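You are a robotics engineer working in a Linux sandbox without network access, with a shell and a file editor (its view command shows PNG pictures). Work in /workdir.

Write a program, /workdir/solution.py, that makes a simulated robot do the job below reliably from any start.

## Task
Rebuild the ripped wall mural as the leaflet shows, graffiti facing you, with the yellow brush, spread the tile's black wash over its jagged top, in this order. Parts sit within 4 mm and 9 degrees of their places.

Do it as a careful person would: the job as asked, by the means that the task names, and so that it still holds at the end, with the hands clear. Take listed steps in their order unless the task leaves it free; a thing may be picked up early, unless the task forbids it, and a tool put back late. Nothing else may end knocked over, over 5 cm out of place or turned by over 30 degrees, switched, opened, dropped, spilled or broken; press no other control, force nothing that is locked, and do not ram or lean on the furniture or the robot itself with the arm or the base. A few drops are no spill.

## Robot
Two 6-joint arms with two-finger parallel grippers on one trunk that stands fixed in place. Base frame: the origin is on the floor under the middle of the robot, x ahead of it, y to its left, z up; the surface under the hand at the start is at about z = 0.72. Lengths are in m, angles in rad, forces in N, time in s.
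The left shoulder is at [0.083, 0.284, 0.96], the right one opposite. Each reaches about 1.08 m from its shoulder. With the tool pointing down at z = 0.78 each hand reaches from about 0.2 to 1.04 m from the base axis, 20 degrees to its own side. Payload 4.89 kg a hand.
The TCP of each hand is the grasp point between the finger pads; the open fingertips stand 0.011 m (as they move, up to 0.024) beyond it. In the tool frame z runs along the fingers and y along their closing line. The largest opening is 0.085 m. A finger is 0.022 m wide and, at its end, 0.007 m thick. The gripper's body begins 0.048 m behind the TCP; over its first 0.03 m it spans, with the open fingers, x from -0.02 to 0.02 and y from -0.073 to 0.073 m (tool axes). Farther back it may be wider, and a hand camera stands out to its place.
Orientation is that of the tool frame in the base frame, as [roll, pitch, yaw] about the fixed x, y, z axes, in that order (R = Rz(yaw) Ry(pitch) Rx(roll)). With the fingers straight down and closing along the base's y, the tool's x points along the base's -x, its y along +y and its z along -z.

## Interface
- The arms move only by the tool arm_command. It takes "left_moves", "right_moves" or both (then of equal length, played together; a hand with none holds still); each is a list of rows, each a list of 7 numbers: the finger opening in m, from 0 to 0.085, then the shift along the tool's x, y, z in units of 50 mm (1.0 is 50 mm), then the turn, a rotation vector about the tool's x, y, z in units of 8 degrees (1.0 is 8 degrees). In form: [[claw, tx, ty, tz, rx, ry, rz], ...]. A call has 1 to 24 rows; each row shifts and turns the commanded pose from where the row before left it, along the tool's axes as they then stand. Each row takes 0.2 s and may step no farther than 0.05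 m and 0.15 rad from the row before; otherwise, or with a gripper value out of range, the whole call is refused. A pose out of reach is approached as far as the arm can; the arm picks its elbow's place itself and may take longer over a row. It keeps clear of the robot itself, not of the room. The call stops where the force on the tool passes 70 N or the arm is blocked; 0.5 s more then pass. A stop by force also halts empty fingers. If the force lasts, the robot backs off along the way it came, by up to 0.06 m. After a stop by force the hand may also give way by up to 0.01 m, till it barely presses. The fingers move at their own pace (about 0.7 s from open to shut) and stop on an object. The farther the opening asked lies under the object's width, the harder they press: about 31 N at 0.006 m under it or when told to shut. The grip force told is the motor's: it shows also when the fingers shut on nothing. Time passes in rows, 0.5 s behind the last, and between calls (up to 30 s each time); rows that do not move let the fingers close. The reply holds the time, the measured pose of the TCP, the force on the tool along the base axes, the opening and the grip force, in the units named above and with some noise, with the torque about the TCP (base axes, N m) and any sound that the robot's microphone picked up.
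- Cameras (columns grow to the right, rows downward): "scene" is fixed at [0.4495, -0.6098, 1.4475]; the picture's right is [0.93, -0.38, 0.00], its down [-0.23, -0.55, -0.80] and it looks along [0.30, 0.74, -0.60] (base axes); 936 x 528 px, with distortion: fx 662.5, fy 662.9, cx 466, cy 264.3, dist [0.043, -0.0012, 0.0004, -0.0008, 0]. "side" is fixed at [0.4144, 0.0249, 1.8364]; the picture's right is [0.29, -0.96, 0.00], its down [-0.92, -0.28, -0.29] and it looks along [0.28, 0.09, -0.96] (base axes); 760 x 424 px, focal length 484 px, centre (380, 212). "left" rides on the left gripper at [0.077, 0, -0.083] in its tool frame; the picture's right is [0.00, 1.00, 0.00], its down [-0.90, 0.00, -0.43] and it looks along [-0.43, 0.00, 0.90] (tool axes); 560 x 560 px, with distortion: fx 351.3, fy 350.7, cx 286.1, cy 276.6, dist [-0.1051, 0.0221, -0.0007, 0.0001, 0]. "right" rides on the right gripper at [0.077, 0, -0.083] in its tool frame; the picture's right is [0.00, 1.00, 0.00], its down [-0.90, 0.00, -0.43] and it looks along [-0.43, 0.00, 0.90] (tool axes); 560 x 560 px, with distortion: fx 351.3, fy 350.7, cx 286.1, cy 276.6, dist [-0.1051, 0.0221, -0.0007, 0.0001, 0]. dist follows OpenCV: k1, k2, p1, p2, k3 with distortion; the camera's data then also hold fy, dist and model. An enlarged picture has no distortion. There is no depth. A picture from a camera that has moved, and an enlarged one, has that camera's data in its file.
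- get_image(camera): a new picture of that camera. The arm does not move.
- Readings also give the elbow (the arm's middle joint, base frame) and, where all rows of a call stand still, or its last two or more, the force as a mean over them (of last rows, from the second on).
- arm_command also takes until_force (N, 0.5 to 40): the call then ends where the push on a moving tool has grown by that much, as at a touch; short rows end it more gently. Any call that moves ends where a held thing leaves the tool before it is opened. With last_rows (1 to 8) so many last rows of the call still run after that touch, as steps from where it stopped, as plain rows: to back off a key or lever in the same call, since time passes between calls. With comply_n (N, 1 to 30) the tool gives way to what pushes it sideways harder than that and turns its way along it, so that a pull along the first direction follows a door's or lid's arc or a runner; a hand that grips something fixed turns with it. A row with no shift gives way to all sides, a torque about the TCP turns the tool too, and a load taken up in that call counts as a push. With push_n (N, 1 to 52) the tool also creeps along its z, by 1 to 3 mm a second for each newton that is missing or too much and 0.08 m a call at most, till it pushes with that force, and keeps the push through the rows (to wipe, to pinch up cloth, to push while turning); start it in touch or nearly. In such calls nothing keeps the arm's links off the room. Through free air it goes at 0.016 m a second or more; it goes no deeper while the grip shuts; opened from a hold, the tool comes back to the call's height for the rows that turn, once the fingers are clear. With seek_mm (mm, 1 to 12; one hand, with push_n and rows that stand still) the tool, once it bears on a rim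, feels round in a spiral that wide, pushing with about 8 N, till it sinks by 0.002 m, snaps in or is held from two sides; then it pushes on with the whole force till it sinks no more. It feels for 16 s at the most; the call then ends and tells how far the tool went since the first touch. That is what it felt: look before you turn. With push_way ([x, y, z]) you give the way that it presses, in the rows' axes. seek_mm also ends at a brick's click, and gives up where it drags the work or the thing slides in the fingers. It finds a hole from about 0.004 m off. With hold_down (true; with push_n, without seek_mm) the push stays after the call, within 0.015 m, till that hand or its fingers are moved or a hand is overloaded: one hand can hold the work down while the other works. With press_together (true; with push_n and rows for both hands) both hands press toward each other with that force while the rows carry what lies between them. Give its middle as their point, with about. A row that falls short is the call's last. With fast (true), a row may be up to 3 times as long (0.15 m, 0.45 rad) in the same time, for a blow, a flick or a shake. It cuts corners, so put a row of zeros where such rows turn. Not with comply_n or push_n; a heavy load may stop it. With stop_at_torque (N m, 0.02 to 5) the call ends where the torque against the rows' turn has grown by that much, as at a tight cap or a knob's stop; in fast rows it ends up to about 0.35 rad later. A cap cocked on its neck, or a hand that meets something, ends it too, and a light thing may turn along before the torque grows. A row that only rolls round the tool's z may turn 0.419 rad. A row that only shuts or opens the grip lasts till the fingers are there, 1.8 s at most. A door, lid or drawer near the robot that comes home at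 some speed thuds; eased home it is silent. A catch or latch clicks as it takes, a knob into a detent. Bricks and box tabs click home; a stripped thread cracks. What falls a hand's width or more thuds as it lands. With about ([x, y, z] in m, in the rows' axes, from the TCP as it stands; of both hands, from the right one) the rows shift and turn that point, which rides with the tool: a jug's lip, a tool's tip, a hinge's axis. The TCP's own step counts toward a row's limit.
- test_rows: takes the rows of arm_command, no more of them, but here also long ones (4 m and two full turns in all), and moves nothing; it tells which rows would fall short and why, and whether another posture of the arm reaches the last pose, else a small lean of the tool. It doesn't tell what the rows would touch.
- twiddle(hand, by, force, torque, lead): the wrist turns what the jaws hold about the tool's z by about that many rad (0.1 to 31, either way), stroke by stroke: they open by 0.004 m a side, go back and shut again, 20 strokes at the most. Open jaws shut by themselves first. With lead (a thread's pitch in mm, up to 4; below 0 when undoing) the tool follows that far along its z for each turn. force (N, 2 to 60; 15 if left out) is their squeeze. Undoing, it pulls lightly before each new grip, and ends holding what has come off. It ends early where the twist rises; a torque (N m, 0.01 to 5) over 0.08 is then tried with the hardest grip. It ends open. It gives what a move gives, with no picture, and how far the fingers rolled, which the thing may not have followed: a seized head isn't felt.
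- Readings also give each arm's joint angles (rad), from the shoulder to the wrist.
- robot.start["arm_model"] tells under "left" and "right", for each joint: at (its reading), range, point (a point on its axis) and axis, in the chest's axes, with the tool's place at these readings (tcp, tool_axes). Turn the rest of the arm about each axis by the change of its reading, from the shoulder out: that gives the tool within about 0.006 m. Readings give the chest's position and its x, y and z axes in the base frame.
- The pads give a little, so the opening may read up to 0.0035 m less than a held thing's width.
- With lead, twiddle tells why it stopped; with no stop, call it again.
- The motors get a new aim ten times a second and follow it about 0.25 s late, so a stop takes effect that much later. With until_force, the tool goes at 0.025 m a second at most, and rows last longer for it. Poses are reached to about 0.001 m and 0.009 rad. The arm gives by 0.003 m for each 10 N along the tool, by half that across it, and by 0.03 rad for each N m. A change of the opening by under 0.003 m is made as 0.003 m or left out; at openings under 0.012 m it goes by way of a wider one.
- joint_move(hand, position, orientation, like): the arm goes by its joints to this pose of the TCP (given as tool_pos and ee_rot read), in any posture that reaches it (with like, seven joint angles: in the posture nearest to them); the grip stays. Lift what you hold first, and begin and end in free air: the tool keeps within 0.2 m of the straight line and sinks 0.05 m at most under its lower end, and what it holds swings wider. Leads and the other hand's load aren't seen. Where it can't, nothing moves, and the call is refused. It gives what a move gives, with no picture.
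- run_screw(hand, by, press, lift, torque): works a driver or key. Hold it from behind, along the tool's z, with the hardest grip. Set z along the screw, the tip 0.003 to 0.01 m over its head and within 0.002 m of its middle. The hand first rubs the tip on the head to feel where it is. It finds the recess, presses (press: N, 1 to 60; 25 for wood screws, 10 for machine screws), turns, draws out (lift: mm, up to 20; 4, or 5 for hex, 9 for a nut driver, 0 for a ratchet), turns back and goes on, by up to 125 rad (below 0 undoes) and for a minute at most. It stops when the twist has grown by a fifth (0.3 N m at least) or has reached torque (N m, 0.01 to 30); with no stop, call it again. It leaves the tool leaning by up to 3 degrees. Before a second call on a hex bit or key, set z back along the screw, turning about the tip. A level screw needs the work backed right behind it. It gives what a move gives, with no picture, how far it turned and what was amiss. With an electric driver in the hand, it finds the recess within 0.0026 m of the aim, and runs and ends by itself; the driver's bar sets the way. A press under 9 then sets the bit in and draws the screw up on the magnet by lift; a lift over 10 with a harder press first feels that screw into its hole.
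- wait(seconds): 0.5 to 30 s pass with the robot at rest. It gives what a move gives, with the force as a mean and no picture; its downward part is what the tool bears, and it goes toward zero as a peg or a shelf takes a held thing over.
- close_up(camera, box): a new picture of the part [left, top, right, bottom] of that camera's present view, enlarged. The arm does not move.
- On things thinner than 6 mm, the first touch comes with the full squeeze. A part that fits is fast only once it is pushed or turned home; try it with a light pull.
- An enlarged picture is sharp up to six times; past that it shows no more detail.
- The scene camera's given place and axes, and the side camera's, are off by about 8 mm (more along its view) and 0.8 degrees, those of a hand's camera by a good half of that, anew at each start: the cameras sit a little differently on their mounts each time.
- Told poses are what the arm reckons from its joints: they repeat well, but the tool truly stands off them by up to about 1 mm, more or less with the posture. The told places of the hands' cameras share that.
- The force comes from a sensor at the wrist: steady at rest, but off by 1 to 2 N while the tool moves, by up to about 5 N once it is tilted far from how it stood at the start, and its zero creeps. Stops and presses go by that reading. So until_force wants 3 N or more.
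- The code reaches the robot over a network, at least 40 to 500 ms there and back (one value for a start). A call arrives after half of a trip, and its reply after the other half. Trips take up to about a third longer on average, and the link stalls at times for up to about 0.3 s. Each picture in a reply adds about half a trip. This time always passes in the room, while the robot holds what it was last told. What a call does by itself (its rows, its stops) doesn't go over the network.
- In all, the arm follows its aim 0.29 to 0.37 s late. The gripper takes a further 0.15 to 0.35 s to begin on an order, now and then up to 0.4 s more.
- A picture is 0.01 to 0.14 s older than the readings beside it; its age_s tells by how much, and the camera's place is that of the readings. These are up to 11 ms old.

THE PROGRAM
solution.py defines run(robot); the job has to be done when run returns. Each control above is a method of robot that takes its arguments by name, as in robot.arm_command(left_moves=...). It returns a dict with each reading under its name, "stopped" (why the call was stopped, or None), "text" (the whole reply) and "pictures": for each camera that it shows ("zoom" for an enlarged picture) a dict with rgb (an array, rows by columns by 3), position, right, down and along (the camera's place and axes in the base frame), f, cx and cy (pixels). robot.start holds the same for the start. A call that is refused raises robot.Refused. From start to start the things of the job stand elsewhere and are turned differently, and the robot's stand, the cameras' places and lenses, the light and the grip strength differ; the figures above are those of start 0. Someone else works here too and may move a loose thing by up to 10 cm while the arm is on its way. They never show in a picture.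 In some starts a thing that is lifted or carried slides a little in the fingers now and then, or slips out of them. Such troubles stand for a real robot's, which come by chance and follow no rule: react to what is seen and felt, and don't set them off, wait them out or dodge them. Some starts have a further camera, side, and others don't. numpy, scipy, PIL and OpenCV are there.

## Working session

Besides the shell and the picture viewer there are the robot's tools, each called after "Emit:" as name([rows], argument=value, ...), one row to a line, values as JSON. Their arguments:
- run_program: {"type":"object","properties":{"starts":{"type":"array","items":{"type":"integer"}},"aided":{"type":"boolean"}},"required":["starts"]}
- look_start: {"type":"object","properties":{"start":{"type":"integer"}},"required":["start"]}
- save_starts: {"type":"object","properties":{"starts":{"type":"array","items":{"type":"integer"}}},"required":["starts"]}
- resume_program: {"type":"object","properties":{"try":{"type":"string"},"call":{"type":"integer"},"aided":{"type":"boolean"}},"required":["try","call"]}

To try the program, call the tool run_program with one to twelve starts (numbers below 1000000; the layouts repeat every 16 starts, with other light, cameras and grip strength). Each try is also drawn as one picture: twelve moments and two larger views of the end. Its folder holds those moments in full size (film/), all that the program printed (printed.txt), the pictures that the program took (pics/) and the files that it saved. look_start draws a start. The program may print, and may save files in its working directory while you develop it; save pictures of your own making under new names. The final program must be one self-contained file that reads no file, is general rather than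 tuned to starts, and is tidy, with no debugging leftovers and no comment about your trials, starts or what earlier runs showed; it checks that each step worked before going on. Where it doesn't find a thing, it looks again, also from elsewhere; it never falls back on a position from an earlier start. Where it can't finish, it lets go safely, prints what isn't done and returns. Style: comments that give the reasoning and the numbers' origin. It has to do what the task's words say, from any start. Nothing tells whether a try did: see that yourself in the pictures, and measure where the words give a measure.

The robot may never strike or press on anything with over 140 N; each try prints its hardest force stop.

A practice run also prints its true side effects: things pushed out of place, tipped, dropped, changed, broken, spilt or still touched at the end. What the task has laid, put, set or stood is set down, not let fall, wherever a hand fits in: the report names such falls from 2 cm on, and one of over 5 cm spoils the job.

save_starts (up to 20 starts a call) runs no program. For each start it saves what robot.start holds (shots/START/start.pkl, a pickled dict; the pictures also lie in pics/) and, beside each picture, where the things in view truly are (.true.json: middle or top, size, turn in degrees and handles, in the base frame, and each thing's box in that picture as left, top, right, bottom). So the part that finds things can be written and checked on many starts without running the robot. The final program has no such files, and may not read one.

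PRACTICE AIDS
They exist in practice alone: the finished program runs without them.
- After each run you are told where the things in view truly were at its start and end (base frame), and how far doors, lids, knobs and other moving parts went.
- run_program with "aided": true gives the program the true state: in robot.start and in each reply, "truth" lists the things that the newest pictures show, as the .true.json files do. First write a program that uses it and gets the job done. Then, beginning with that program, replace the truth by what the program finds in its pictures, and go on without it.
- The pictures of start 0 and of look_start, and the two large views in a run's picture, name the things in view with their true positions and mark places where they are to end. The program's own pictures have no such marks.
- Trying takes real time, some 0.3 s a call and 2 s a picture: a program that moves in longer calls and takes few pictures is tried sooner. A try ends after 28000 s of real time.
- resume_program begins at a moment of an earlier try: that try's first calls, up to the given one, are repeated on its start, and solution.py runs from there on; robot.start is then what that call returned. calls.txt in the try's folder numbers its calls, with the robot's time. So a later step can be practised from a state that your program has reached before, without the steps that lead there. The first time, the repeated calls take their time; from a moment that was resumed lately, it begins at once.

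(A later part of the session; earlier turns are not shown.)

```bash
cd /workdir && ls dev && wc -l dev/p*.py && cat dev/build.py
```

```text
att.py
ba1.py
ba2.py
build.py
cal
calls.py
chk.py
data.py
env.py
ex1.py
ex2.py
ex3.py
ex4.py
ex5.py
ex_grip.py
ex_paint.py
faces.pkl
grips.py
lib0.py
m1.py
mont.py
moves.py
old
p1_geo.py
p2_kit.py
p3_view.py
p4_hand.py
p5_find.py
p6_grasp.py
p7_bench.py
p8_paint.py
p9_job.py
paintmap.py
seg1.py
show.py
spy.py
start0lit.py
sub.py
t_bad.py
t_bare.py
t_block.py
t_brush.py
t_brush0.py
t_brush2.py
t_cal.py
t_clutter.py
t_cover.py
t_find.py
t_hover.py
t_inhand.py
t_like.py
t_mc.py
t_mc2.py
t_mural.py
t_plan.py
t_plan2.py
t_plate.py
t_rect.py
t_rect2.py
t_rect3.py
t_screws.py
t_wall.py
t_y14.py
truthjob.py
wallacc.pkl
  126 dev/p1_geo.py
  166 dev/p2_kit.py
  215 dev/p3_view.py
  239 dev/p4_hand.py
  160 dev/p5_find.py
  123 dev/p6_grasp.py
  196 dev/p7_bench.py
  120 dev/p8_paint.py
  341 dev/p9_job.py
   16 dev/paintmap.py
 1702 total
import glob,sys
s=''.join(open(f).read() for f in sorted(glob.glob('/workdir/dev/p[0-9]_*.py')))
for x in sys.argv[1:]: s+=open(f'/workdir/dev/{x}.py').read()
compile(s,'solution.py','exec'); open('/workdir/solution.py','w').write(s); print(len(s.split('\n')),'lines')
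```

```bash
cd /workdir && cat dev/p1_geo.py dev/p2_kit.py dev/p3_view.py
```

```text
"""Rebuild the ripped mural on its four rods, then brush the black wash over its jagged top."""
from collections import Counter, namedtuple
from contextlib import contextmanager, suppress
from itertools import chain, compress, islice, product

import cv2
import numpy as np
from scipy.optimize import least_squares
from scipy.spatial import ConvexHull
from scipy.spatial.transform import Rotation

MM = 0.001
DEG = np.pi / 180
UP = np.array([0.0, 0.0, 1.0])


# ---------------------------------------------------------------- frames and boxes

class Trouble(Exception):
    """A step did not work; the caller may try it another way."""


def frame(turn=(0, 0, 0), at=(0, 0, 0)):
    """4 x 4 pose from a rotation (vector or matrix) and a position."""
    pose = np.eye(4)
    pose[:3, :3] = turn if np.ndim(turn) == 2 else cv2.Rodrigues(np.array(turn, float))[0]
    pose[:3, 3] = at
    return pose


def flat(x, y, z, yaw):
    return frame((0, 0, yaw), (x, y, z))


def moved(pose, by):
    """The pose (or poses) shifted along the base axes."""
    pose = pose.copy()
    pose[..., :3, 3] += by
    return pose


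def apply(pose, points):
    return np.asarray(points) @ pose[:3, :3].T + pose[:3, 3]


def heading(pose):
    return np.arctan2(pose[1, 0], pose[0, 0])


def rotvec(matrix):
    return Rotation.from_matrix(matrix).as_rotvec()


def angle(pose):
    return norm(rotvec(pose[:3, :3]))


def wrap(turn):
    return (turn + np.pi) % (2 * np.pi) - np.pi


inv = np.linalg.inv
norm = np.linalg.norm
DOWN = frame((0, np.pi, 0))  # fingers down, closing along y, camera towards the robot

Box = namedtuple('Box', 'pose half')


def span_box(pose, xs, ys, zs):
    spans = np.array([xs, ys, zs], float)
    return Box(pose @ frame(at=spans.mean(1)), np.abs(spans[:, 1] - spans[:, 0]) / 2)


def corners(box):
    return apply(box.pose, np.array(list(product((-1, 1), repeat=3))) * box.half)


def bounds(poses, halves):
    """Lowest and highest base coordinates of boxes."""
    extent = (np.abs(poses[..., :3, :3]) @ halves[..., None])[..., 0]
    return poses[..., :3, 3] - extent, poses[..., :3, 3] + extent


FAR = 0.03  # gaps wider than this need not be told apart


def box_gaps(poses, halves, obstacles):
    """Smallest gap to the obstacles for each of N sets of K boxes (poses: N x K x 4 x 4).

    The gap of two boxes is their widest parting along the 15 separating axes: never more than
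    their true distance, and negative where they overlap."""
    gaps = np.full(len(poses), FAR)
    if not len(poses) or not obstacles:
        return gaps
    (low, high), (lows, highs) = bounds(poses, halves), bounds(*map(np.array, zip(*obstacles)))
    about = ((lows < high.max((0, 1)) + FAR) & (highs > low.min((0, 1)) - FAR)).all(1)
    for box in compress(obstacles, about):
        local = (poses[..., :3, 3] - box.pose[:3, 3]) @ box.pose[:3, :3]
        near = norm(np.maximum(np.abs(local) - box.half, 0), axis=-1) - norm(halves, axis=-1) < FAR
        n, k = np.nonzero(near)
        if not len(n):
            continue
        own = poses[n, k, :3, :3].transpose(0, 2, 1) @ box.pose[:3, :3]
        other = np.broadcast_to(np.eye(3), own.shape)
        axes = np.concatenate([own, other, np.cross(own[:, :, None], other[:, None]).reshape(-1, 9, 3)], 1)
        length = norm(axes, axis=-1)
        parting = (np.abs(axes @ local[n, k, :, None])[..., 0] - np.abs(axes) @ box.half
                   - (np.abs(axes @ own.transpose(0, 2, 1)) @ halves[k, :, None])[..., 0])
        np.minimum.at(gaps, n, np.where(length > 0.01, parting / np.maximum(length, 0.01), -1).max(1))
    return gaps


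def blend(a, b, turns=0, least=1):
    """Poses on the straight way from a to b, without a. The tool's lean from the vertical and its
    yaw change evenly; turns (-1, 0, 1) chooses the way round."""
    ends = []
    for pose in (a, b):
        axis = np.cross(-UP, pose[:3, 2])
        lean = axis / max(norm(axis), 1e-12) * np.arctan2(norm(axis), -pose[2, 2])
        ends.append(np.r_[pose[:3, 3], lean, heading(frame(-lean) @ pose @ DOWN)])
    change = ends[1] - ends[0]
    change[6] = wrap(change[6]) + 2 * np.pi * turns
    # 0.14 rad a row stays under the interface's 0.15.
    n = int(np.ceil(max(norm(change[:3]) / 0.02, (norm(change[3:6]) + abs(change[6])) / 0.14, least)))
    return np.array([frame(v[3:6], v[:3]) @ frame((0, 0, v[6])) @ DOWN
                     for v in ends[0] + np.outer(np.arange(1, n + 1) / n, change)])


# ---------------------------------------------------------------- the kit
# Shapes are measured in enlarged pictures of the kit, in mm. Plate and pieces share one convention:
# x runs along the wall to the viewer's right, y away from the viewer, z up.

TABLE = 0.72
TABLE_BOX = span_box(np.eye(4), (0.4, 2), (-2, 2), (0, TABLE))
PLATE_SIZE = np.array([234, 88, 20]) * MM  # its frame lies in the middle of its top
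SCREWS = np.array([(x, y, 0.5) for x in (-103, 103) for y in (-30, 30)]) * MM
RODS = np.array([(-63, 0, 100), (-21, 0, 105), (21, 0, 102), (63, 0, 119.5)]) * MM  # their tips
THICK = 34 * MM
HOLE = 2.6 * MM  # radius

# The finished wall from the front, in cells of 4 mm; the bottom row lies on the plate.
MURAL = """
 .........................
 ...............+#+#+......
 .....##+....#++##++#+.......
 ....+#+#++###.+#+++.#........
 ...#+#++#++++#+++++++#........
 ...#.+##+.+..+#++.+#+#+.......
 ...++#+#+++#+++#+#+##+#...........
 ...#+++#+###+++#+##.#+++..............
 ...++.++#+##+##+##..+#+#...............
 ...+#..##.#++.##+#+++##+.......+.....+.
 ....#.+#.+#+...++.####+.......++.+..++..
 ....+#+.+#++......+##+#+......+..+++PPP.
 .....+#+++++.......+++++.........PPPPPPP
 RRRRRR.....yyyyy.......yyyyyy...PPPPPPPP
 RRRRRRRR..YYYYYYYYY#YYYYYYYYYy.PPPPPPPPP
 R+.R+.RRRyYYYYYY#YY##YY#YYYYYY.PPPP+PPPP
 R.....+RRYYYYYYY#y#yy#y#YYYYYY+PPPP..PPP
 R.....+RRYYYYYYY#yyyyyy#YYYYYY+PP+....+P
 R+...+RRRYYYYY#yyyy++yyyy#YYYYyPPP...PPP
 RRR.+RRRRyYYYYYyyy#OO#yy+YYYYYyPPP.+.PPP
 RRRRRRRRRyYYYYY+y+OOOOyy#YYYYY+PPPPPPPPP
 RRRRRRRR+.YYYy+yy+OOOOyyy#YYYy.PPPPPPPPP
 RRRRRRR+BB+yYYY#yy#OO#yy#YYYYGy++PPPPPPP
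 RRRRRR+BBBBBBB+#yyyyyyyyGGGGGGGGG++PPPP+
BBRRRRBBBBBBBBBB#+#yyyy#y#GGGGGGGGGGGGGGGG
BBBBBBBBBBBBBBBBBB#y#+yGGGGGGGGGG..GGGGGGG
BBBB+BB+BB+BBBBBBBB#GG#GGGGGGGG++..++GGGGG
BBBB.BB.BB.BBBBBBBBBBGGGGGGGGG+..YY..GGGGG
BBB+..+.++.+BBBBBBBBBGGGGGGGGGG+.YY.GGGGGG
BBB.........BBBBBBBBBGGGGGGGGGGG....GGGGGG
BBB+........BBBBBBBBBGGGGGGGGGG+.++.GGGGGG
BBBBBBBBBBBBBBBBBBBBBBGGGGGGGGGGGGGGGGGGGG
BBBBBBBBBBBBBBBBBBBBBBGGGGGGGGGGGGGGGGGGGG
""".strip('\n').split('\n')
# Brightness, warmth and tint (see CHANNELS) of each paint, less those of bare plaster.
PAINTS = {'.': (0, 0, 0), '+': (-0.4, 0, 0), '#': (-0.8, 0, 0), 'R': (-0.6, 1.1, -1.1), 'B': (-0.4, -1.5, -0.1),
          'G': (-0.7, -0.3, 1.4), 'Y': (-0.2, 1.3, 1.1), 'y': (-0.1, 0.5, 0.6), 'P': (-0.4, -0.5, -1.5),
          'O': (-0.5, 1.5, 0.4)}

# Points on a top face's rim, the rim's direction and outward normal there, and how far each is trusted.
Outline = namedtuple('Outline', 'points tangents normals weights')


def trace(ring, up=UP, weights=1.0, step=2.5 * MM):
    """Outline of a closed line that has the face on its left, seen from `up`; one weight for each side."""
    rows = []
    for a, b, weight in zip(ring, np.roll(ring, -1, 0), np.broadcast_to(weights, len(ring))):
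        n, normal = max(1, round(norm(b - a) / step)), np.cross(b - a, up)
        rows += [(a + (b - a) * (i + 0.5) / n, (b - a) / norm(b - a), normal / norm(normal), weight) for i in range(n)]
    return Outline(*map(np.array, zip(*rows)))


def oblong(length, width):
    ring = np.array([(-1, -1, 0), (1, -1, 0), (1, 1, 0), (-1, 1, 0)]) * (length / 2, width / 2, 0)
    return trace(ring, step=length / 30)


class Thing:
    """A loose thing, with the corners of the box around it in its own frame and its rim as seen from above."""

    def __init__(self, name, low, high, rim):
        self.name, self.low, self.high, self.rim = name, np.array(low) * MM, np.array(high) * MM, rim
        self.middle, self.size = (self.low + self.high) / 2, self.high - self.low

    def box(self, pose):
        return Box(pose @ frame(at=self.middle), self.size / 2)

    def outline(self, up=UP):
        return self.rim


TILE = Thing('tile', (-48, -48, -8), (48, 48, 0), oblong(96 * MM, 96 * MM))
# The brush's x runs along it to the bristles. Its ends count most, as they alone place it lengthwise.
BRUSH_SIDE = np.c_[(-95, -60, -12, 34, 71, 78, 88, 95), (3.6, 5, 6.4, 6.2, 8, 8, 5, 1.5), np.zeros(8)] * MM
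BRUSH = Thing('brush', (-95, -8, -8), (95, 8, 8), trace(np.r_[BRUSH_SIDE * (1, -1, 1), BRUSH_SIDE[::-1]],
                                                        weights=[1, 1, 1, 1, 1, 2, 2, 4, 2, 2, 1, 1, 1, 1, 1, 4]))
ON_REST = TABLE + 24 * MM  # its height on its rest
# The brush's rest in the frame of the brush that lies on it: a board and four posts.
REST = [((-69.5, 50.5), (-22, 22), (-24, -18))] + [
    ((x - 6, x + 6), (8 * side, 22 * side), (-24, 0)) for x in (-59.5, 40.5) for side in (-1, 1)]


class Piece(Thing):
    """A slab of wall. Its frame lies at its foot, midway between its holes and between its faces."""

    def __init__(self, name, seat, holes, shape, drilled_through=True):
        shape = np.insert(np.array(shape, float), 1, 0, axis=1)  # anticlockwise from the front
        half = np.array([0, THICK / 2 / MM, 0])
        super().__init__(name, shape.min(0) - half, shape.max(0) + half, trace(shape * MM, (0, -1, 0), step=0.5 * MM))
        self.shape, self.holes, self.drilled_through = shape * MM, np.array(holes) * MM, drilled_through
        self.long = self.size[0] > 0.07  # more than the open fingers span with room to spare
        self.seat = frame(at=np.array([seat[0], 0, seat[1]]) * MM)
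        cells = [(np.array([4 * c - 82, 0, 4 * r + 2]) * MM - self.seat[:3, 3], PAINTS[paint])
                 for r, row in enumerate(MURAL[::-1]) for c, paint in enumerate(row) if paint != ' ']
        contour = np.float32(self.shape[:, ::2] / MM)
        cells = [(at - (0, THICK / 2, 0), paint) for at, paint in cells
                 if cv2.pointPolygonTest(contour, tuple(at[::2] / MM), True) > 1.5]
        self.cells, self.paints = map(np.array, zip(*cells))
        # It may lie on either face, or stand on any side of its hull that has its middle above it.
        self.rests = [frame((a, 0, 0), (0, 0, THICK / 2)) for a in (-np.pi / 2, np.pi / 2)]
        hull = self.shape[ConvexHull(self.shape[:, ::2]).vertices]
        for a, b in zip(hull, np.roll(hull, -1, 0)):
            turn = frame((0, np.arctan2(b[2] - a[2], b[0] - a[0]), 0))
            a, middle, b = apply(turn, [a, self.middle, b])
            if a[0] + 2 * MM < middle[0] < b[0] - 2 * MM:
                self.rests.append(moved(turn, -UP * a[2]))
        self.rests.sort(key=lambda rest: -rest[2, 2])  # upright first

    def level_at(self, x, side=1):
        """Height of the top (side 1) or of the underside (side -1) at x."""
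        points = self.rim.points[self.rim.normals[:, 2] * side > 0.45]
        return np.interp(x, *points[np.argsort(points[:, 0]), ::2].T)

    def outline(self, up=UP):
        """The rim of whichever side is on top when `up`, in the piece's frame, points upward."""
        half = np.array([0, THICK / 2, 0])
        if abs(up[1]) > 0.7:
            return trace((self.shape + half * np.sign(up[1]))[::-1 if up[1] > 0 else 1], up)
        sides = np.roll(self.shape, -1, 0) - self.shape
        sides /= norm(sides, axis=1)[:, None]
        on_top = np.cross(sides, (0, -1, 0)) @ up > 0.55
        first = np.argmax(on_top & ~np.roll(on_top, 1))
        index = (first + np.arange(on_top.sum() + 1)) % len(sides)
        # A rounded end draws no sharp line, so an end counts by the angle of its corner.
        start, end = (norm(np.cross(sides[i], sides[i - 1])) ** 4 for i in index[[0, -1]])
        ridge, ones = self.shape[index], np.ones(len(index) - 1)
        parts = [trace(np.r_[ridge + half, ridge[::-1] - half], up, np.r_[ones, end, ones, start])]
        if up[2] < -0.7 or up[2] > 0.7 and self.drilled_through:
            side, angles = np.sign(up[2]), np.linspace(2 * np.pi, 0, 12, endpoint=False)
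            for x in self.holes:  # black on white: the surest edges of all
                xs = x + HOLE * np.cos(angles)
                parts.append(trace(np.c_[xs, side * HOLE * np.sin(angles), self.level_at(xs, side)], up, 2.0))
        return Outline(*map(np.concatenate, zip(*parts)))


# In the leaflet's order: name, place on the plate (x, z), holes (x), corners of the front face (x, z).
PIECES = [
    Piece('blue piece', (-42, 0), (-21, 21),
          [(-44, 0), (47, 0), (41, 21), (35.6, 42), (19, 45), (0, 37), (-23, 44.5), (-41.3, 37.5)]),
    Piece('green piece', (42, 0), (-21, 21),
          [(-37, 0), (43, 0), (41, 37.5), (17.5, 45.3), (0, 36.7), (-28, 46.7), (-47.6, 42)]),
    Piece('red piece', (-63, 38), (0,), [(-19.5, 0), (-2, 6), (18.5, 0), (14.9, 41.7), (-18, 41.7)]),
    Piece('purple piece', (63, 38), (0,), [(-20, 0), (-3, 7), (20.5, 0), (17.8, 41.7), (-15.6, 41.7)]),
    Piece('yellow piece', (0, 38), (-21, 21),
          [(-44, 0), (-22, 6.5), (-6, 4), (14, 8.5), (41.5, 0), (46.6, 41.7), (-47.7, 41.7)]),
    Piece('small piece', (63, 80), (0,), [(-19, 0), (17.5, 0), (15.1, 18.5), (5, 24.5), (-7, 24.5), (-19.2, 30.5)]),
    Piece('jagged top', (-21, 80), (-42, 0, 42),
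          [(-58.5, 0), (62.3, 0), (62, 25), (59, 38), (35, 51), (-17, 52), (-28, 56), (-40, 52), (-58.7, 52)],
          drilled_through=False),
]


# ---------------------------------------------------------------- pictures

# The hand camera's axes (right, down, along) and place in the tool frame, as the interface gives them.
MOUNT = frame(np.array([[0, 1, 0], [-0.9029, 0, -0.4299], [-0.4299, 0, 0.9029]]).T, (0.077, 0, -0.083))
# Light multiplies colours, so they are kept as logarithms: brightness, warmth (red over blue), and tint
# (green over both others), which hardly changes between lamp light and daylight.
CHANNELS = np.array([[1 / 3, 1, -1], [1 / 3, 0, 2], [1 / 3, -1, -1]], np.float32)


class View:
    """An enlarged (hence undistorted) picture from a hand camera."""

    def __init__(self, picture, hand):
        self.f = picture['f']
        # The interface counts pixels from the picture's corner, arrays from the first pixel's middle.
        self.centre = np.array([picture['cx'], picture['cy']]) - 0.5
        axes = np.array([picture[k] for k in ('right', 'down', 'along')]).T
        self.told = frame(Rotation.from_matrix(axes).as_matrix(), picture['position'])
        self.hand = hand
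        # Blur and an offset of 6 grey levels keep the grain of dark parts down.
        self.image = np.log(blur(np.asarray(picture['rgb'], np.float32), 1) + 6) @ CHANNELS
        hidden = np.zeros(self.image.shape[:2], np.uint8)
        for box in finger_boxes(hand.width):
            cv2.fillConvexPoly(hidden, self.hull(Box(hand.pose @ box.pose, box.half)), 1)
        self.image[hidden > 0] = np.nan

    @property
    def pose(self):
        return self.told @ self.hand.mount_error

    @property
    def eye(self):
        return self.pose[:3, 3]

    def project(self, points):
        local = apply(inv(self.pose), points)
        return local[..., :2] / np.maximum(local[..., 2:], 0.01) * self.f + self.centre

    def hull(self, box):
        return cv2.convexHull(self.project(corners(box)).round().astype(np.int32))

    def at_height(self, pixels, z):
        plane = (np.asarray(pixels, float) - self.centre) / self.f
        rays = np.concatenate([plane, np.ones_like(plane[..., :1])], -1) @ self.pose[:3, :3].T
        return self.eye + rays * (z - self.eye[2]) / rays[..., 2:]

    def sample(self, points, image=None):
        """The picture's values at a 2-d array of points; NaN outside it and behind the fingers."""
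        pixels = self.project(points).astype(np.float32)
        return cv2.remap(self.image if image is None else image, pixels, None, cv2.INTER_LINEAR,
                         borderMode=cv2.BORDER_CONSTANT, borderValue=(np.nan,) * 3)


def blur(image, sigma):
    return cv2.GaussianBlur(image, (0, 0), sigma)


def grid(xs, ys, z):
    """Points on a level plane, as an array of rows (y) by columns (x)."""
    x, y = np.meshgrid(xs, ys)
    return np.stack([x, y, np.broadcast_to(z, x.shape)], -1)


def edge_strength(step, shaded=False):
    """0 to 1 for the change of colour (last axis) across 2 mm, going outward from a top face.

    Unless the hand shades them, tops catch the light and are brighter than what lies around, so a step the
    other way counts little. Shadows' soft rims stay under 0.1, tops' edges reach 0.3 to 1."""
    light, warmth, tint = np.moveaxis(step, -1, 0)
    size = np.maximum(-light, (1 if shaded else 0.4) * light) ** 2 + (warmth ** 2 + tint ** 2) / 4
    return size / (size + 0.15 ** 2)


CELL = 2 * MM


def rectangles(views, area, size, z, play=2 * MM):
    """Level rectangles of this size (give or take `play` at each end) and height, the clearest first,
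    as (score, pose). The area is ((x from, x to), (y from, y to))."""
    xs, ys = (np.arange(a, b, CELL) for a, b in area)
    quarter = 12 * max(1, round(size[0] / 0.09))  # turns tried in a quarter circle: the ends move 5 mm each time
    turns = np.arange(4 * quarter) * np.pi / 2 / quarter
    # How well each cell shows an edge that faces each of these ways: the mean of the views that see it.
    facing, count = np.zeros((len(turns), len(ys), len(xs)), np.float32), np.zeros((len(ys), len(xs)), np.float32)
    for view in views:
        plan = view.sample(grid(xs, ys, z), blur(view.image, 0.4 * CELL * view.f / (view.eye[2] - z)))
        seen = np.isfinite(blur(plan[..., 0], 0.5))
        dx, dy = (cv2.Sobel(plan, -1, *way)[seen] / 5 for way in ((1, 0), (0, 1)))
        count += seen
        for edges, turn in zip(facing, np.float32(turns)):
            edges[seen] += edge_strength(dx * np.cos(turn) + dy * np.sin(turn))
    facing /= np.maximum(count, 1)
    scores = []
    for i in range(2 * quarter):
        sides = []
        for k in range(4):
            edge, normal = facing[(i + quarter * k) % len(turns)], turns[i] + k * np.pi / 2
            out, along = np.array([np.cos(normal), np.sin(normal)]), np.array([-np.sin(normal), np.cos(normal)])
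            line = sum(shifted(edge, along * t * size[1 - k % 2] / CELL) for t in np.linspace(-0.4, 0.4, 7)) / 7
            slack = np.linspace(-1, 1, 3) * CELL / 2 if k % 2 else np.linspace(-play, play, 5)
            sides.append(np.max([shifted(line, out * (size[k % 2] / 2 + s) / CELL) for s in slack], 0))
        scores.append(np.prod(sides, 0) ** 0.25)  # all four sides have to be there
    return peaks(scores, xs, ys, z, turns)


def peaks(scores, xs, ys, z, turns):
    """The best places in a stack of maps, one for each turn, as (score, pose)."""
    best, which = np.max(scores, 0), np.argmax(scores, 0)
    places = np.argwhere((best == cv2.dilate(best, np.ones((11, 11), np.uint8))) & (best > 0.2))
    return sorted(((best[r, c], flat(xs[c], ys[r], z, turns[which[r, c]])) for r, c in places), key=lambda f: -f[0])


def shifted(image, by):
    return cv2.warpAffine(image, np.array([[1, 0, -by[0]], [0, 1, -by[1]]]), image.shape[1::-1])


# Ways in which a thing may be off, each as shift and turn; a turn of 1 rad is weighed like a shift of 20 mm.
ALONG, ABOUT = np.eye(6)[:3], np.eye(6)[3:] / 0.02
ON_A_LEVEL = np.array([ALONG[0], ALONG[1], ABOUT[2]])


def settle(views, outline, pose, reaches=(6, 3, 1.5, 1.5), ways=ON_A_LEVEL, shaded=False):
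    """Move an outline in the given ways till it lies on the edges in the views, seeking them within
    each of the reaches (mm) in turn.

    Returns the pose and, from 0 to 1, how much of the outline has an edge under it."""
    views = [v for v in views if np.isfinite(v.sample(apply(pose, outline.points)[None])).mean() > 0.3]
    if not views:
        return pose, 0.0
    for reach in reaches:
        points = apply(pose, outline.points)
        tangents, normals = outline.tangents @ pose[:3, :3].T, outline.normals @ pose[:3, :3].T
        across = np.arange(-reach - 0.5, reach + 0.6, 0.25) * MM
        colours = np.array([v.sample(points[:, None] + normals[:, None] * across[:, None]) for v in views])
        steps, across = colours[:, :, 4:] - colours[:, :, :-4], across[2:-2]
        # Of the steps along each line, prefer the sharp and the near.
        strength = edge_strength(1.5 * np.nan_to_num(steps), shaded)
        pull = strength ** 2 * np.sqrt(norm(np.nan_to_num(steps), axis=-1)) * np.exp(-(across / (reach * MM)) ** 2)
        pick = pull.argmax(-1)
        offset = across[pick].ravel()
        strength = np.take_along_axis(strength, pick[..., None], -1).ravel()
        trust = (np.isfinite(steps[:, :, np.abs(across) <= MM]).all((2, 3)) * outline.weights).ravel()
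        # A camera sees an edge move only across the plane through the edge and itself.
        planes = np.cross(tangents, points - np.array([v.eye for v in views])[:, None])
        planes /= (planes * normals).sum(-1, keepdims=True)
        centre = points.mean(0)
        rows = np.concatenate([planes, np.cross(points - centre, planes)], -1).reshape(-1, 6) @ ways.T
        change = np.zeros(len(ways))
        for _ in range(4):
            weight = strength * trust / (1 + ((offset - rows @ change) / (0.4 * reach * MM)) ** 2)
            change = np.linalg.solve(rows.T @ (rows * weight[:, None]) + 0.3 * np.eye(len(ways)),
                                     rows.T @ (weight * offset))
        twist = change @ ways
        pose = frame(twist[3:], centre + twist[:3]) @ frame(at=-centre) @ pose
    near = np.exp(-((offset - rows @ change) / (1.2 * MM)) ** 2)
    return pose, float((strength * trust) @ near / max(trust.sum(), outline.weights.sum() / 3))


def likeness(view, piece, pose):
    """How well the view shows this piece's share of the mural where the pose puts it: a correlation, which
    is blind to the light's strength and colour. None if the face is out of sight or seen too flat."""
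    cells = apply(pose, piece.cells)
    sight = view.eye - cells.mean(0)
    if -sight @ pose[:3, 1] < 0.2 * norm(sight):
        return None
    spread = np.array([(x, 0, z) for x in (-1.3, 0, 1.3) for z in (-1.3, 0, 1.3)]) * MM @ pose[:3, :3].T
    seen = view.sample(cells[:, None] + spread).mean(1)
    known = np.isfinite(seen[:, 0])
    if known.mean() < 0.8:
        return None
    a, b = (v[known] - v[known].mean(0) for v in (seen, piece.paints))
    return float((a * b).sum() / (norm(a) * norm(b) + 1e-9))


def screws_in(view, base, reach):
    """(number, pixel) of the plate's screws that show within `reach` of where they are expected."""
    step = 0.25 * MM
    span = np.arange(-reach - 8 * MM, reach + 8 * MM, step)
    radius = np.hypot(*np.meshgrid(*[np.arange(-30, 31) * step] * 2))
    head, ring = (m.astype(np.float32) / m.sum() for m in (radius < 3.5 * MM, (radius > 5 * MM) & (radius < 7.5 * MM)))
    found = []
    for i, screw in enumerate(apply(base, SCREWS)):
        points = screw + grid(span, span, 0)
        warmth = view.sample(points)[..., 1]
        # Steel is grey and the wood around it warm: their warmth differs by 0.4 and more.
        around = cv2.filter2D(np.nan_to_num(warmth), -1, ring)
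        contrast = (around - cv2.filter2D(np.nan_to_num(warmth, nan=3), -1, head))[30:-30, 30:-30]
        r, c = np.unravel_index(contrast.argmax(), contrast.shape)
        drop = around[r + 30, c + 30] - warmth[r:r + 61, c:c + 61]
        if contrast[r, c] < 0.2 or not np.isfinite(drop).all():
            continue
        grey = np.clip(drop / contrast[r, c] * 2 - 0.5, 0, 1)
        inside = grey * (radius < 5.5 * MM)
        if 0.75 < inside.sum() * step ** 2 / (np.pi * (4 * MM) ** 2) < 1.25 and grey[radius > 5.5 * MM].mean() < 0.06:
            found.append((i, view.project(np.tensordot(inside, points[r:r + 61, c:c + 61], 2) / inside.sum())))
    return found


def adjust(base, sightings, hands):
    """Fit the plate's place and each camera's seat on its mount to the screws seen: (view, number, pixel).

    The interface puts a camera within about 5 mm and half a degree of its told place; that holds the fit
    where the views don't. A screw is placed to about 0.3 mm, the arm's own error included."""
    def misfit(x):
        for hand, error in zip(hands, x[3:].reshape(-1, 6)):
            hand.mount_error = frame(error[3:] * 0.5 * DEG, error[:3] * 5 * MM)
        screws = apply(base @ flat(*x[:2] * MM, 0, x[2] * DEG), SCREWS)
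        off = np.array([v.at_height(pixel, screws[i, 2]) - screws[i] for v, i, pixel in sightings])
        return np.r_[off[:, :2].ravel() / (0.3 * MM), x[3:]]

    fit = least_squares(misfit, np.zeros(3 + 6 * len(hands)), loss='soft_l1', f_scale=2)
    typical = np.median(np.abs(misfit(fit.x)[:2 * len(sightings)])) * 0.3 * MM
    return base @ flat(*fit.x[:2] * MM, 0, fit.x[2] * DEG), typical
```

```bash
cd /workdir && cat dev/p4_hand.py dev/p5_find.py
```

```text
# ---------------------------------------------------------------- arms

ROOM = 18 * MM  # the fingers come down this much wider than what they take
SAFE_HEIGHT = 1.0  # with the TCP here, whatever is held clears the rods and the wall


def finger_reach(opening):
    """How far the fingertips stand beyond the TCP: the fingers swing on 57 mm links, which takes
    them from the given 11 mm (open) to 24 mm (shut)."""
    return 11 * MM + 57 * MM * (np.sqrt(1 - (opening / 2 / (57 * MM) - 0.093) ** 2) - 0.758)


def finger_boxes(opening):
    """The fingers, their links and the palm in the tool frame: sizes from the interface, and from pictures
    of the gripper where it gives none."""
    tip, y = finger_reach(opening), opening / 2
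    spans = [((-0.020, 0.020), (-0.073, 0.073), (-0.078, -0.048))]
    for side in (-1, 1):
        spans += [((-0.011, 0.011), (side * y, side * (y + 0.011)), (tip - 0.038, tip)),
                  ((-0.018, 0.018), (side * y, side * (y + 0.033)), (-0.048, tip - 0.036))]
    return [span_box(np.eye(4), *span) for span in spans]


WRIST_BOXES = [span_box(np.eye(4), *span) for span in (
    ((-0.040, 0.040), (-0.045, 0.045), (-0.190, -0.078)),  # the gripper's body
    ((0.057, 0.099), (-0.020, 0.020), (-0.125, -0.073)),  # the camera
    ((0.040, 0.085), (-0.012, 0.012), (-0.160, -0.110)))]  # its bracket


class Hand:
    """One arm: what it reaches, how it moves and what its camera sees."""

    SLACK = 5 * MM  # reach kept in hand, so that the elbow never locks straight
    ROLL = 2.98  # the last joint ends at 3.054 rad

    def __init__(self, robot, side):
        self.robot, self.side = robot, side
        self.mount_error = np.eye(4)
        self.opening = 0.085
        self.load = None  # Box in the tool frame
        self.note(robot.start)
        self.aim = self.pose
        self.lens = robot.start['pictures'][side]
        # Link lengths from the arm's model. Shoulder, elbow and first wrist joint turn in one upright
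        # plane; the wrist centre lies a fixed way beside it.
        model = robot.start['arm_model'][side]
        points = np.array(model['point']) + robot.start['chest position']
        across, link = np.array(model['axis'][1]), np.array(model['axis'][5])
        self.root = points[0]
        wrist = points[5] + link * (link @ (points[6] - points[5]))
        self.beside = (wrist - self.root) @ across
        self.link = norm(wrist - points[5])
        self.tool_length = norm(np.array(model['tcp']) + robot.start['chest position'] - wrist)
        self.span = sum(norm(np.cross(points[j] - points[i], across)) for i, j in ((1, 3), (3, 4)))

    def call(self, control, **arguments):
        try:
            return getattr(self.robot, control)(**arguments)
        except self.robot.Refused as refusal:
            raise Trouble(f'{control} was refused: {refusal}') from refusal

    def note(self, reply):
        self.reply = reply
        turn = Rotation.from_euler('xyz', reply[self.side + '_ee_rot']).as_matrix()
        self.pose = frame(turn, reply[self.side + '_tool_pos'])
        self.width = reply[self.side + '_gripper_width']
        self.force = np.array(reply[self.side + '_contact_force'])

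    # -- reach and clearance

    def posture(self, poses):
        """For N tool poses: spare reach, the last joint's angle, and the frames (x ahead, y across)
        of the forearm's end and of the wrist centre."""
        z = poses[:, :3, 2]
        wrist = poses[:, :3, 3] - self.tool_length * z
        out = wrist - self.root
        bearing = (np.arctan2(out[:, 1], out[:, 0])
                   - np.arcsin(np.clip(self.beside / norm(out[:, :2], axis=1), -1, 1)))
        across = np.stack([-np.sin(bearing), np.cos(bearing), 0 * bearing], 1)
        link = np.cross(z, across)
        sine = norm(link, axis=1)
        link /= np.maximum(sine, 1e-9)[:, None]
        forearm = wrist - self.link * link - self.beside * across
        # A tool within 25 degrees of the wrist's axis is next to the singular posture.
        slack = np.where(sine > 0.42, self.span - norm(forearm - self.root, axis=1), -1)
        roll = np.arctan2((poses[:, :3, 1] * link).sum(1), -(poses[:, :3, 0] * link).sum(1))
        frames = np.tile(np.eye(4), (len(poses), 2, 1, 1))
        frames[:, :, :3, :3] = np.stack([link, across, np.cross(link, across)], 2)[:, None]
        frames[:, 0, :3, 3], frames[:, 1, :3, 3] = forearm, wrist
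        return slack, roll, frames

    def reaches(self, poses):
        slack, roll, _ = self.posture(poses)
        return (slack >= self.SLACK) & (np.abs(roll) <= self.ROLL)

    def clearance(self, poses, obstacles, opening, load=None):
        parts = finger_boxes(opening) + WRIST_BOXES + ([load] if load else [])
        joints = self.posture(poses)[2]
        joints[:, 1, :3, 3] -= joints[:, 1, :3, 0] * self.link / 2
        placed = np.concatenate([poses[:, None] @ np.array([b.pose for b in parts]), joints], 1)
        halves = [b.half for b in parts] + [(0.045, 0.058, 0.045), (0.105, 0.06, 0.06)]  # wrist housings
        return box_gaps(placed, np.array(halves), obstacles)

    def pulled_in(self, poses):
        """The poses, each drawn towards the shoulder as far as it lies out of reach."""
        for _ in range(4):
            lack = np.clip(self.SLACK - self.posture(poses)[0], 0, 0.05)
            inward = (self.root - poses[:, :3, 3]) * (1, 1, 0)
            poses = moved(poses, inward * (1.1 * lack / norm(inward, axis=1))[:, None])
        return poses

    def route(self, start, goal, obstacles, opening, load=None):
        """The lowest way from start to goal that keeps the arm and its load clear, or None."""
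        ends, obstacles = np.array([start, goal]), obstacles + [TABLE_BOX]
        tight = self.clearance(ends, obstacles, opening, load) - MM
        level = ends[:, 2, 3].max()
        for back, rise, turns in product((0, 0.12), (None, 0, 0.05, 0.1, 0.16), (0, -1, 1)):
            a, b = (moved(p, UP * (0 if rise is None else level + rise - p[2, 3])) for p in ends)
            middle = blend(a, b, turns, least=20 if back else 1)
            middle[:, 0, 3] -= back * np.sin(np.arange(1, len(middle) + 1) / len(middle) * np.pi)
            way = self.pulled_in(np.concatenate([[start], blend(start, a), middle, blend(b, goal)]))
            slack, roll, _ = self.posture(way)
            if slack.min() < 0 or np.abs(np.unwrap(roll)).max() > self.ROLL + 0.05:
                continue
            # 14 mm covers the corners that the arm cuts. Only right above a tight start or goal is less allowed.
            aside = norm(way[:, None, :2, 3] - ends[:, :2, 3], axis=2)
            needed = np.minimum(14 * MM, (tight + 0.3 * aside).min(1))
            if (self.clearance(way, obstacles, opening, load) >= needed).all():
                return way[1:]
        return None

    # -- motion

    def play(self, poses, **options):
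        """Run through the poses, one a row; True if nothing stopped the arm.

        The arm drops steps under half a millimetre or a quarter degree but remembers them, so rows
        are counted from the pose last asked for, not from the one measured."""
        for first in range(0, len(poses), 24):
            rows, before = [], self.aim
            for pose in poses[first:first + 24]:
                step, before = inv(before) @ pose, pose
                rows.append([float(v) for v in (self.opening, *step[:3, 3] / 0.05,
                                                *rotvec(step[:3, :3]) / (8 * DEG))])
            self.note(self.call('arm_command', **{self.side + '_moves': rows}, **options))
            # The arm follows about two rows late. Rows that don't turn leave the attitude aimed at as it
            # was, however a load bends the wrist.
            off, turning = inv(before) @ self.pose, np.abs(rows)[:, 4:].max() > 1e-6
            askew = turning and angle(off) > 0.025 + angle(step) / 4
            if self.reply['stopped'] or askew or norm(off[:3, 3]) > 8 * MM + norm(step[:3, 3]) / 4:
                self.aim = self.pose if askew else frame(before[:3, :3], self.pose[:3, 3])
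                return False
            self.aim = before
        return True

    def travel(self, goal, obstacles):
        """Go to the goal by a clear way; False if there is none."""
        # In free air the tool is within 0.009 rad of its aim; twice that means that a stop has moved the aim.
        astray = angle(inv(self.aim) @ self.pose) > 0.018
        self.aim = self.pose if astray else frame(self.aim[:3, :3], self.pose[:3, 3])
        way = self.route(self.aim, goal, obstacles, max(self.opening, self.width), self.load)
        if way is None:
            return False
        # Keep of the finely checked way only as many poses as the rows' limits need.
        kept = [self.aim]
        for pose, following in zip(way, way[1:]):
            step = inv(kept[-1]) @ following
            if norm(step[:3, 3]) > 0.042 or angle(step) > 0.145:
                kept.append(pose)
        if not self.play(kept[1:] + [way[-1]] * 3):  # two still rows let it settle
            raise Trouble(f'the {self.side} hand was stopped on its way')
        return True

    def slide(self, by, step=0.015, **options):
        """Move straight, without turning, to where the tool is now plus `by`."""
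        n = int(np.ceil(max(norm(by) / step, 1e-9)))
        self.aim = frame(self.aim[:3, :3], self.pose[:3, 3])
        return self.play([moved(self.aim, np.multiply(by, i / n)) for i in range(1, n + 1)], **options)

    def slide_to(self, pose, step=0.015, **options):
        return self.slide(pose[:3, 3] - self.pose[:3, 3], step, **options)

    def rise(self, by):
        """Move straight up, giving way towards the shoulder where the reach ends."""
        self.aim = frame(self.aim[:3, :3], self.pose[:3, 3])
        return self.play(self.pulled_in(blend(self.aim, moved(self.aim, UP * by))))

    def grip(self, opening):
        self.opening = opening
        self.play([self.aim])

    def holds(self):
        """Whether something keeps the fingers from closing as far as they were told."""
        return self.width > self.opening + 1.5 * MM

    def close_on(self, width):
        """Plaster breaks under the full grip, so close in the smallest steps that the gripper makes, till it holds."""
        for opening in width + 3 * MM - np.arange(5) * 3.2 * MM:
            self.grip(opening)
            if self.holds():
                return

    def release(self):
        self.grip(self.width + ROOM)
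        self.load = None

    # -- looking

    def look(self, target, size):
        """A close-up that takes in `size` metres around the target, as far as the camera's field allows."""
        local = apply(inv(self.pose @ MOUNT @ self.mount_error), target)
        plane = local[:2] / local[2]
        k1, k2 = self.lens.get('dist', (0, 0))[:2]
        pixel = (plane * (1 + k1 * (plane @ plane) + k2 * (plane @ plane) ** 2) * self.lens['f']
                 + (self.lens['cx'], self.lens['cy']))
        full = np.array(self.lens['rgb'].shape[1::-1])
        half = np.clip(size / 2 / local[2] * self.lens['f'], full.min() / 12, full.min() / 2)
        pixel = np.clip(pixel, half, full - half)
        reply = self.call('close_up', camera=self.side, box=[float(v) for v in (*pixel - half, *pixel + half)])
        return View(reply['pictures']['zoom'], self)

    def viewpoints(self, eye, targets, obstacles):
        """Tool poses that put the camera at `eye` with the targets in sight, the handiest first."""
        poses = moved(ATTITUDES, eye - ATTITUDES[:, :3, :3] @ MOUNT[:3, 3])
        local = (np.asarray(targets) - eye) @ (poses[:, :3, :3] @ MOUNT[:3, :3])
        x, y = (local[..., :2] / np.maximum(local[..., 2:], 1e-3)).transpose(2, 0, 1)
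        # The field ends 0.75 focal lengths off its axis; the fingers come in from 0.12 below it.
        poses = poses[((np.abs(x) < 0.72) & (y > -0.72) & (y < 0.12)).all(1) & self.reaches(poses)]
        poses = poses[self.clearance(poses, obstacles, self.opening) > 15 * MM]
        roll = self.posture(np.concatenate([[self.aim], poses]))[1]
        return poses[np.argsort(np.abs(roll[1:] - roll[0]) + 4 * np.arccos(np.clip(-poses[:, 2, 2], -1, 1)))]


# Attitudes tried for looking: every 15 degrees of yaw, upright or leaning in one of eight directions.
ATTITUDES = np.array([frame(lean * DEG * np.array([np.cos(way), np.sin(way), 0])) @ frame((0, 0, yaw)) @ DOWN
                      for yaw in np.arange(-180, 180, 15) * DEG for lean in (0, 10, 20, 30, 45)
                      for way in np.arange(8 if lean else 1) * np.pi / 4])


# ---------------------------------------------------------------- finding things

def guesses(views, piece, rests, area):
    """Poses in which the piece might stand or lie in the area, as (fit, pose), the best first."""
    found = []
    for rest in rests:
        outline = piece.outline(rest[2, :3])
        points = apply(rest, outline.points)
        size, middle = np.ptp(points, axis=0)[:2], (points.min(0) + points.max(0)) / 2 * (1, 1, 0)
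        for _, spot in rectangles(views, area, size, TABLE + points[:, 2].mean())[:7]:
            for turn in np.arange(0, 360, 90 if np.ptp(size) < 8 * MM else 180) * DEG:
                pose, fit = settle(views, outline, flat(*spot[:2, 3], TABLE, heading(spot) + turn) @ moved(rest, -middle))
                found.append((fit, pose))
    return sorted((f for f in found if f[0] > 0.45), key=lambda f: -f[0])


def best_likeness(views, piece, pose):
    """The likeness in the view that shows it best. Each view gets its own last small fit."""
    outline = piece.outline(pose[2, :3])
    facing = [v for v in views if likeness(v, piece, pose) is not None]
    matches = [likeness(v, piece, settle([v], outline, pose, (2.5, 1.5))[0]) for v in facing]
    return max((m for m in matches if m is not None), default=0)


def shows_tile(view, pose):
    """Whether a dark pool lies here on a light ground. The two differ by more than 1 in brightness."""
    angles = np.arange(8) * np.pi / 4
    rings = np.array([10, 42])[:, None, None] * MM * np.c_[np.cos(angles), np.sin(angles), 0 * angles]
    pool, ground = view.sample(apply(pose, rings))[..., 0]
    return (ground - pool > 0.6).sum() >= 5


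def tile_in(views, area):
    for _, spot in rectangles(views, area, TILE.size[:2], TABLE + TILE.size[2])[:4]:
        pose, fit = settle(views, TILE.outline(), spot)
        if fit > 0.5 and any(shows_tile(v, pose) for v in views):
            return pose
    return None


def settle_brush(views, pose):
    """Its highlight, its shadow and its rest all draw edges alongside it, so the fit starts from several places."""
    starts = np.array([(0, 0, 0), (8, 0, 0), (-8, 0, 0), (0, 4, 0), (0, -4, 0), (0, 8, 0), (0, -8, 0)]) * MM
    return max((settle(views, BRUSH.outline(), pose @ frame(at=at), shaded=True) for at in starts), key=lambda f: f[1])


def brush_in(views, area):
    """Once dipped, the brush is blotched dark all over. So it is sought by its shape, as a long strip that
    differs from what lies on both its sides; yellow only speaks for it."""
    xs, ys = (np.arange(a, b, CELL) for a, b in area)
    turns, found = np.arange(0, 180, 5) * DEG, []
    for z in (ON_REST, TABLE + BRUSH.high[2]):
        plans = np.array([view.sample(grid(xs, ys, z), blur(view.image, 1.5)) for view in views])
        plan = np.nansum(plans, 0) / np.maximum(np.isfinite(plans).sum(0), 1, dtype=np.float32)
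        scores = []
        for along in np.c_[np.cos(turns), np.sin(turns)] * MM / CELL:
            strip = np.minimum(*(edge_strength(shifted(plan, (y * along[1], -y * along[0])) - plan, shaded=True)
                                 for y in (-11, 11)))
            scores.append(sum(shifted(strip, x * along) for x in range(-90, 91, 10)) / 19)
        for _, spot in peaks(scores, xs, ys, z, turns)[:3]:
            found += [settle_brush(views, spot @ frame((0, 0, turn))) for turn in (0, np.pi)]

    def yellowness(pose):  # the handle's tint is over 0.6, that of wood under 0.3
        handle = apply(pose, np.outer(np.arange(-90, 30, 5) * MM, (1, 0, 0)))[None]
        return max(np.mean(view.sample(handle)[..., 2] > 0.5) for view in views)

    return max((f for f in found if f[1] > 0.5), key=lambda f: f[1] + 0.2 * yellowness(f[0]), default=(None,))[0]


def find_again(views, thing, pose, near=False):
    """The thing's pose if it still is about where it was, else None. The hand shades what it is near to."""
    found, fit = settle(views, thing.outline(pose[2, :3]), pose, (4, 2, 1.5, 1.5), shaded=near or thing is BRUSH)
    if thing is TILE:
        return found if fit > 0.5 and any(shows_tile(view, found) for view in views) else None
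    # A thing's own rim fits by about 0.8; a rim that merely crosses other edges by 0.5 at most.
    return found if fit > 0.6 else None


def bristles_end(view, tool, tip):
    """A point on the camera's ray through the end of the held brush, which should be near `tip`; or None."""
    side = tool[:3, 1]
    outward = np.cross(side, tip - view.eye) / norm(tip - view.eye)
    line = tip + np.outer(np.arange(-30, 25, 0.25) * MM, outward)
    light = view.sample(line[:, None] + np.outer(np.array([-12, 12, -2, -1, 0, 1, 2]) * MM, side))[..., 0]
    dark = light[:, :2].min(1) - light[:, 2:].min(1) > 0.35  # against what lies beside the 16 mm wide tuft
    runs = np.flatnonzero(np.diff(np.r_[0, dark, 0])).reshape(-1, 2)
    start, end = max(runs, key=np.ptp, default=(0, 0))
    return line[end] if end - start > 30 and end < len(line) else None


def leaflet(x, ys):
    """The room taken by a leaflet that stands at x: it leans back by 36 degrees and is 0.33 m long."""
    return span_box(frame((0, 36 * DEG, 0), (x, 0, TABLE)), (0, 0.1), ys, (0, 0.33))


def unseen_clutter(base, front):
    """What to keep out of till the table has been looked over: a layer as high as the things on it,
    the leaflet behind the plate, and a wall beyond the work's left end."""
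    return [span_box(np.eye(4), (front, 2), (-2, 2), (TABLE, TABLE + 0.075)), leaflet(base[0, 3] + 0.05, (-2, 2)),
            span_box(np.eye(4), (0, 2), (base[1, 3] + 0.55, 2), (0, 2))]


def bare_table(view):
    """Mask of the picture's bare table: its largest smooth patch, as every thing has an edge all round.
    Table and soft shadows change by under 0.01 a millimetre."""
    scale = view.f / (view.eye[2] - TABLE) * MM
    soft = blur(view.image, scale)
    slope = sum((cv2.Sobel(soft, -1, *way) * scale / 8) ** 2 @ np.float32([1, 0.5, 0.5]) for way in ((1, 0), (0, 1)))
    smooth = cv2.morphologyEx(np.uint8(slope < 0.02 ** 2), cv2.MORPH_OPEN, np.ones((5, 5), np.uint8))
    _, labels, stats, _ = cv2.connectedComponentsWithStats(smooth, connectivity=4)
    largest = np.uint8(labels == 1 + np.argmax(np.r_[stats[1:, cv2.CC_STAT_AREA], 0]))
    # Growing it by 3 mm gives back the rims that the blur took, and closes over crumbs.
    return cv2.dilate(largest, cv2.getStructuringElement(cv2.MORPH_ELLIPSE, (2 * round(3 * scale) + 1,) * 2))


def clutter(views, known, base):
    """Boxes for all that hides the table and is not one of the known boxes.

    A point is free if some camera sees bare table through it. What is left counts up to a height of 75 mm;
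    but a long stretch behind the plate may be the leaflet. Returns the boxes and the table's near edge."""
    cell = 0.01
    xs, ys = np.arange(0.45, base[0, 3] + 0.36, cell), base[1, 3] + np.arange(-0.65, 0.65, cell)
    levels = np.arange(5, 70, 12) * MM
    bare, hidden, seen = (np.zeros((len(levels), len(ys), len(xs)), bool) for _ in range(3))
    for view in views:
        covered = np.zeros(view.image.shape[:2], np.uint8)
        for box in known:
            cv2.fillConvexPoly(covered, view.hull(Box(box.pose, box.half + 6 * MM)), 1)
        masks = np.float32(np.dstack([bare_table(view), covered, view.image[..., 0]]))
        for i, level in enumerate(levels):
            table, cover, brightness = view.sample(grid(xs, ys, TABLE + level), masks).transpose(2, 0, 1)
            bare[i] |= table > 0.5
            seen[i] |= np.isfinite(brightness)
            hidden[i] |= np.isfinite(brightness) & (cover < 0.5)
    taken = ~bare & (hidden | ~seen)
    taken[0] = cv2.morphologyEx(np.uint8(taken[0]), cv2.MORPH_OPEN, np.ones((2, 2), np.uint8), anchor=(0, 0))
    # A patch that lies wholly within 30 mm of a known thing is that thing's shadow.
    count, labels = cv2.connectedComponents(np.uint8(taken[0]))
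    floor = moved(np.tile(np.eye(4), (labels.size, 1, 1, 1)), grid(xs, ys, TABLE).reshape(-1, 1, 3))
    apart = box_gaps(floor, np.zeros((1, 3)), known).reshape(labels.shape) >= FAR
    taken[0] &= np.bincount(labels[apart], minlength=count)[labels] > 0
    height = np.r_[0, levels + 10 * MM][np.cumprod(taken, 0).sum(0)]
    # The table stands in a corner: where it ends on the left, or was last seen, a wall may rise.
    left = ys[bare[0].sum(1) > 5].max(initial=base[1, 3] + 0.3)
    front = xs[bare[0].sum(0) > 25].min(initial=base[0, 3] - 0.2)
    boxes = [span_box(np.eye(4), (0, 2), (left, left + 0.2), (0, 2))]
    height[:, xs < front + 0.02] = 0  # the floor, seen past the table's edge
    for y, strip in zip(ys[ys < left], height):
        changes = np.flatnonzero(np.diff(np.r_[0, strip > 0, 0]))
        across = y - cell / 2, y + cell / 2
        for a, b in changes.reshape(-1, 2):
            near, far = xs[a] - cell / 2, xs[b - 1] + cell / 2
            foot = max(near, base[0, 3] + 0.05)
            if b == len(xs) or far > foot + 0.09:
                boxes.append(leaflet(foot, across))
                near += 0.055 * (near == foot)  # from there on the leaflet leans over the box
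            boxes.append(span_box(np.eye(4), (near, far), across, (TABLE, TABLE + strip[a:b].max())))
    return boxes, front
```

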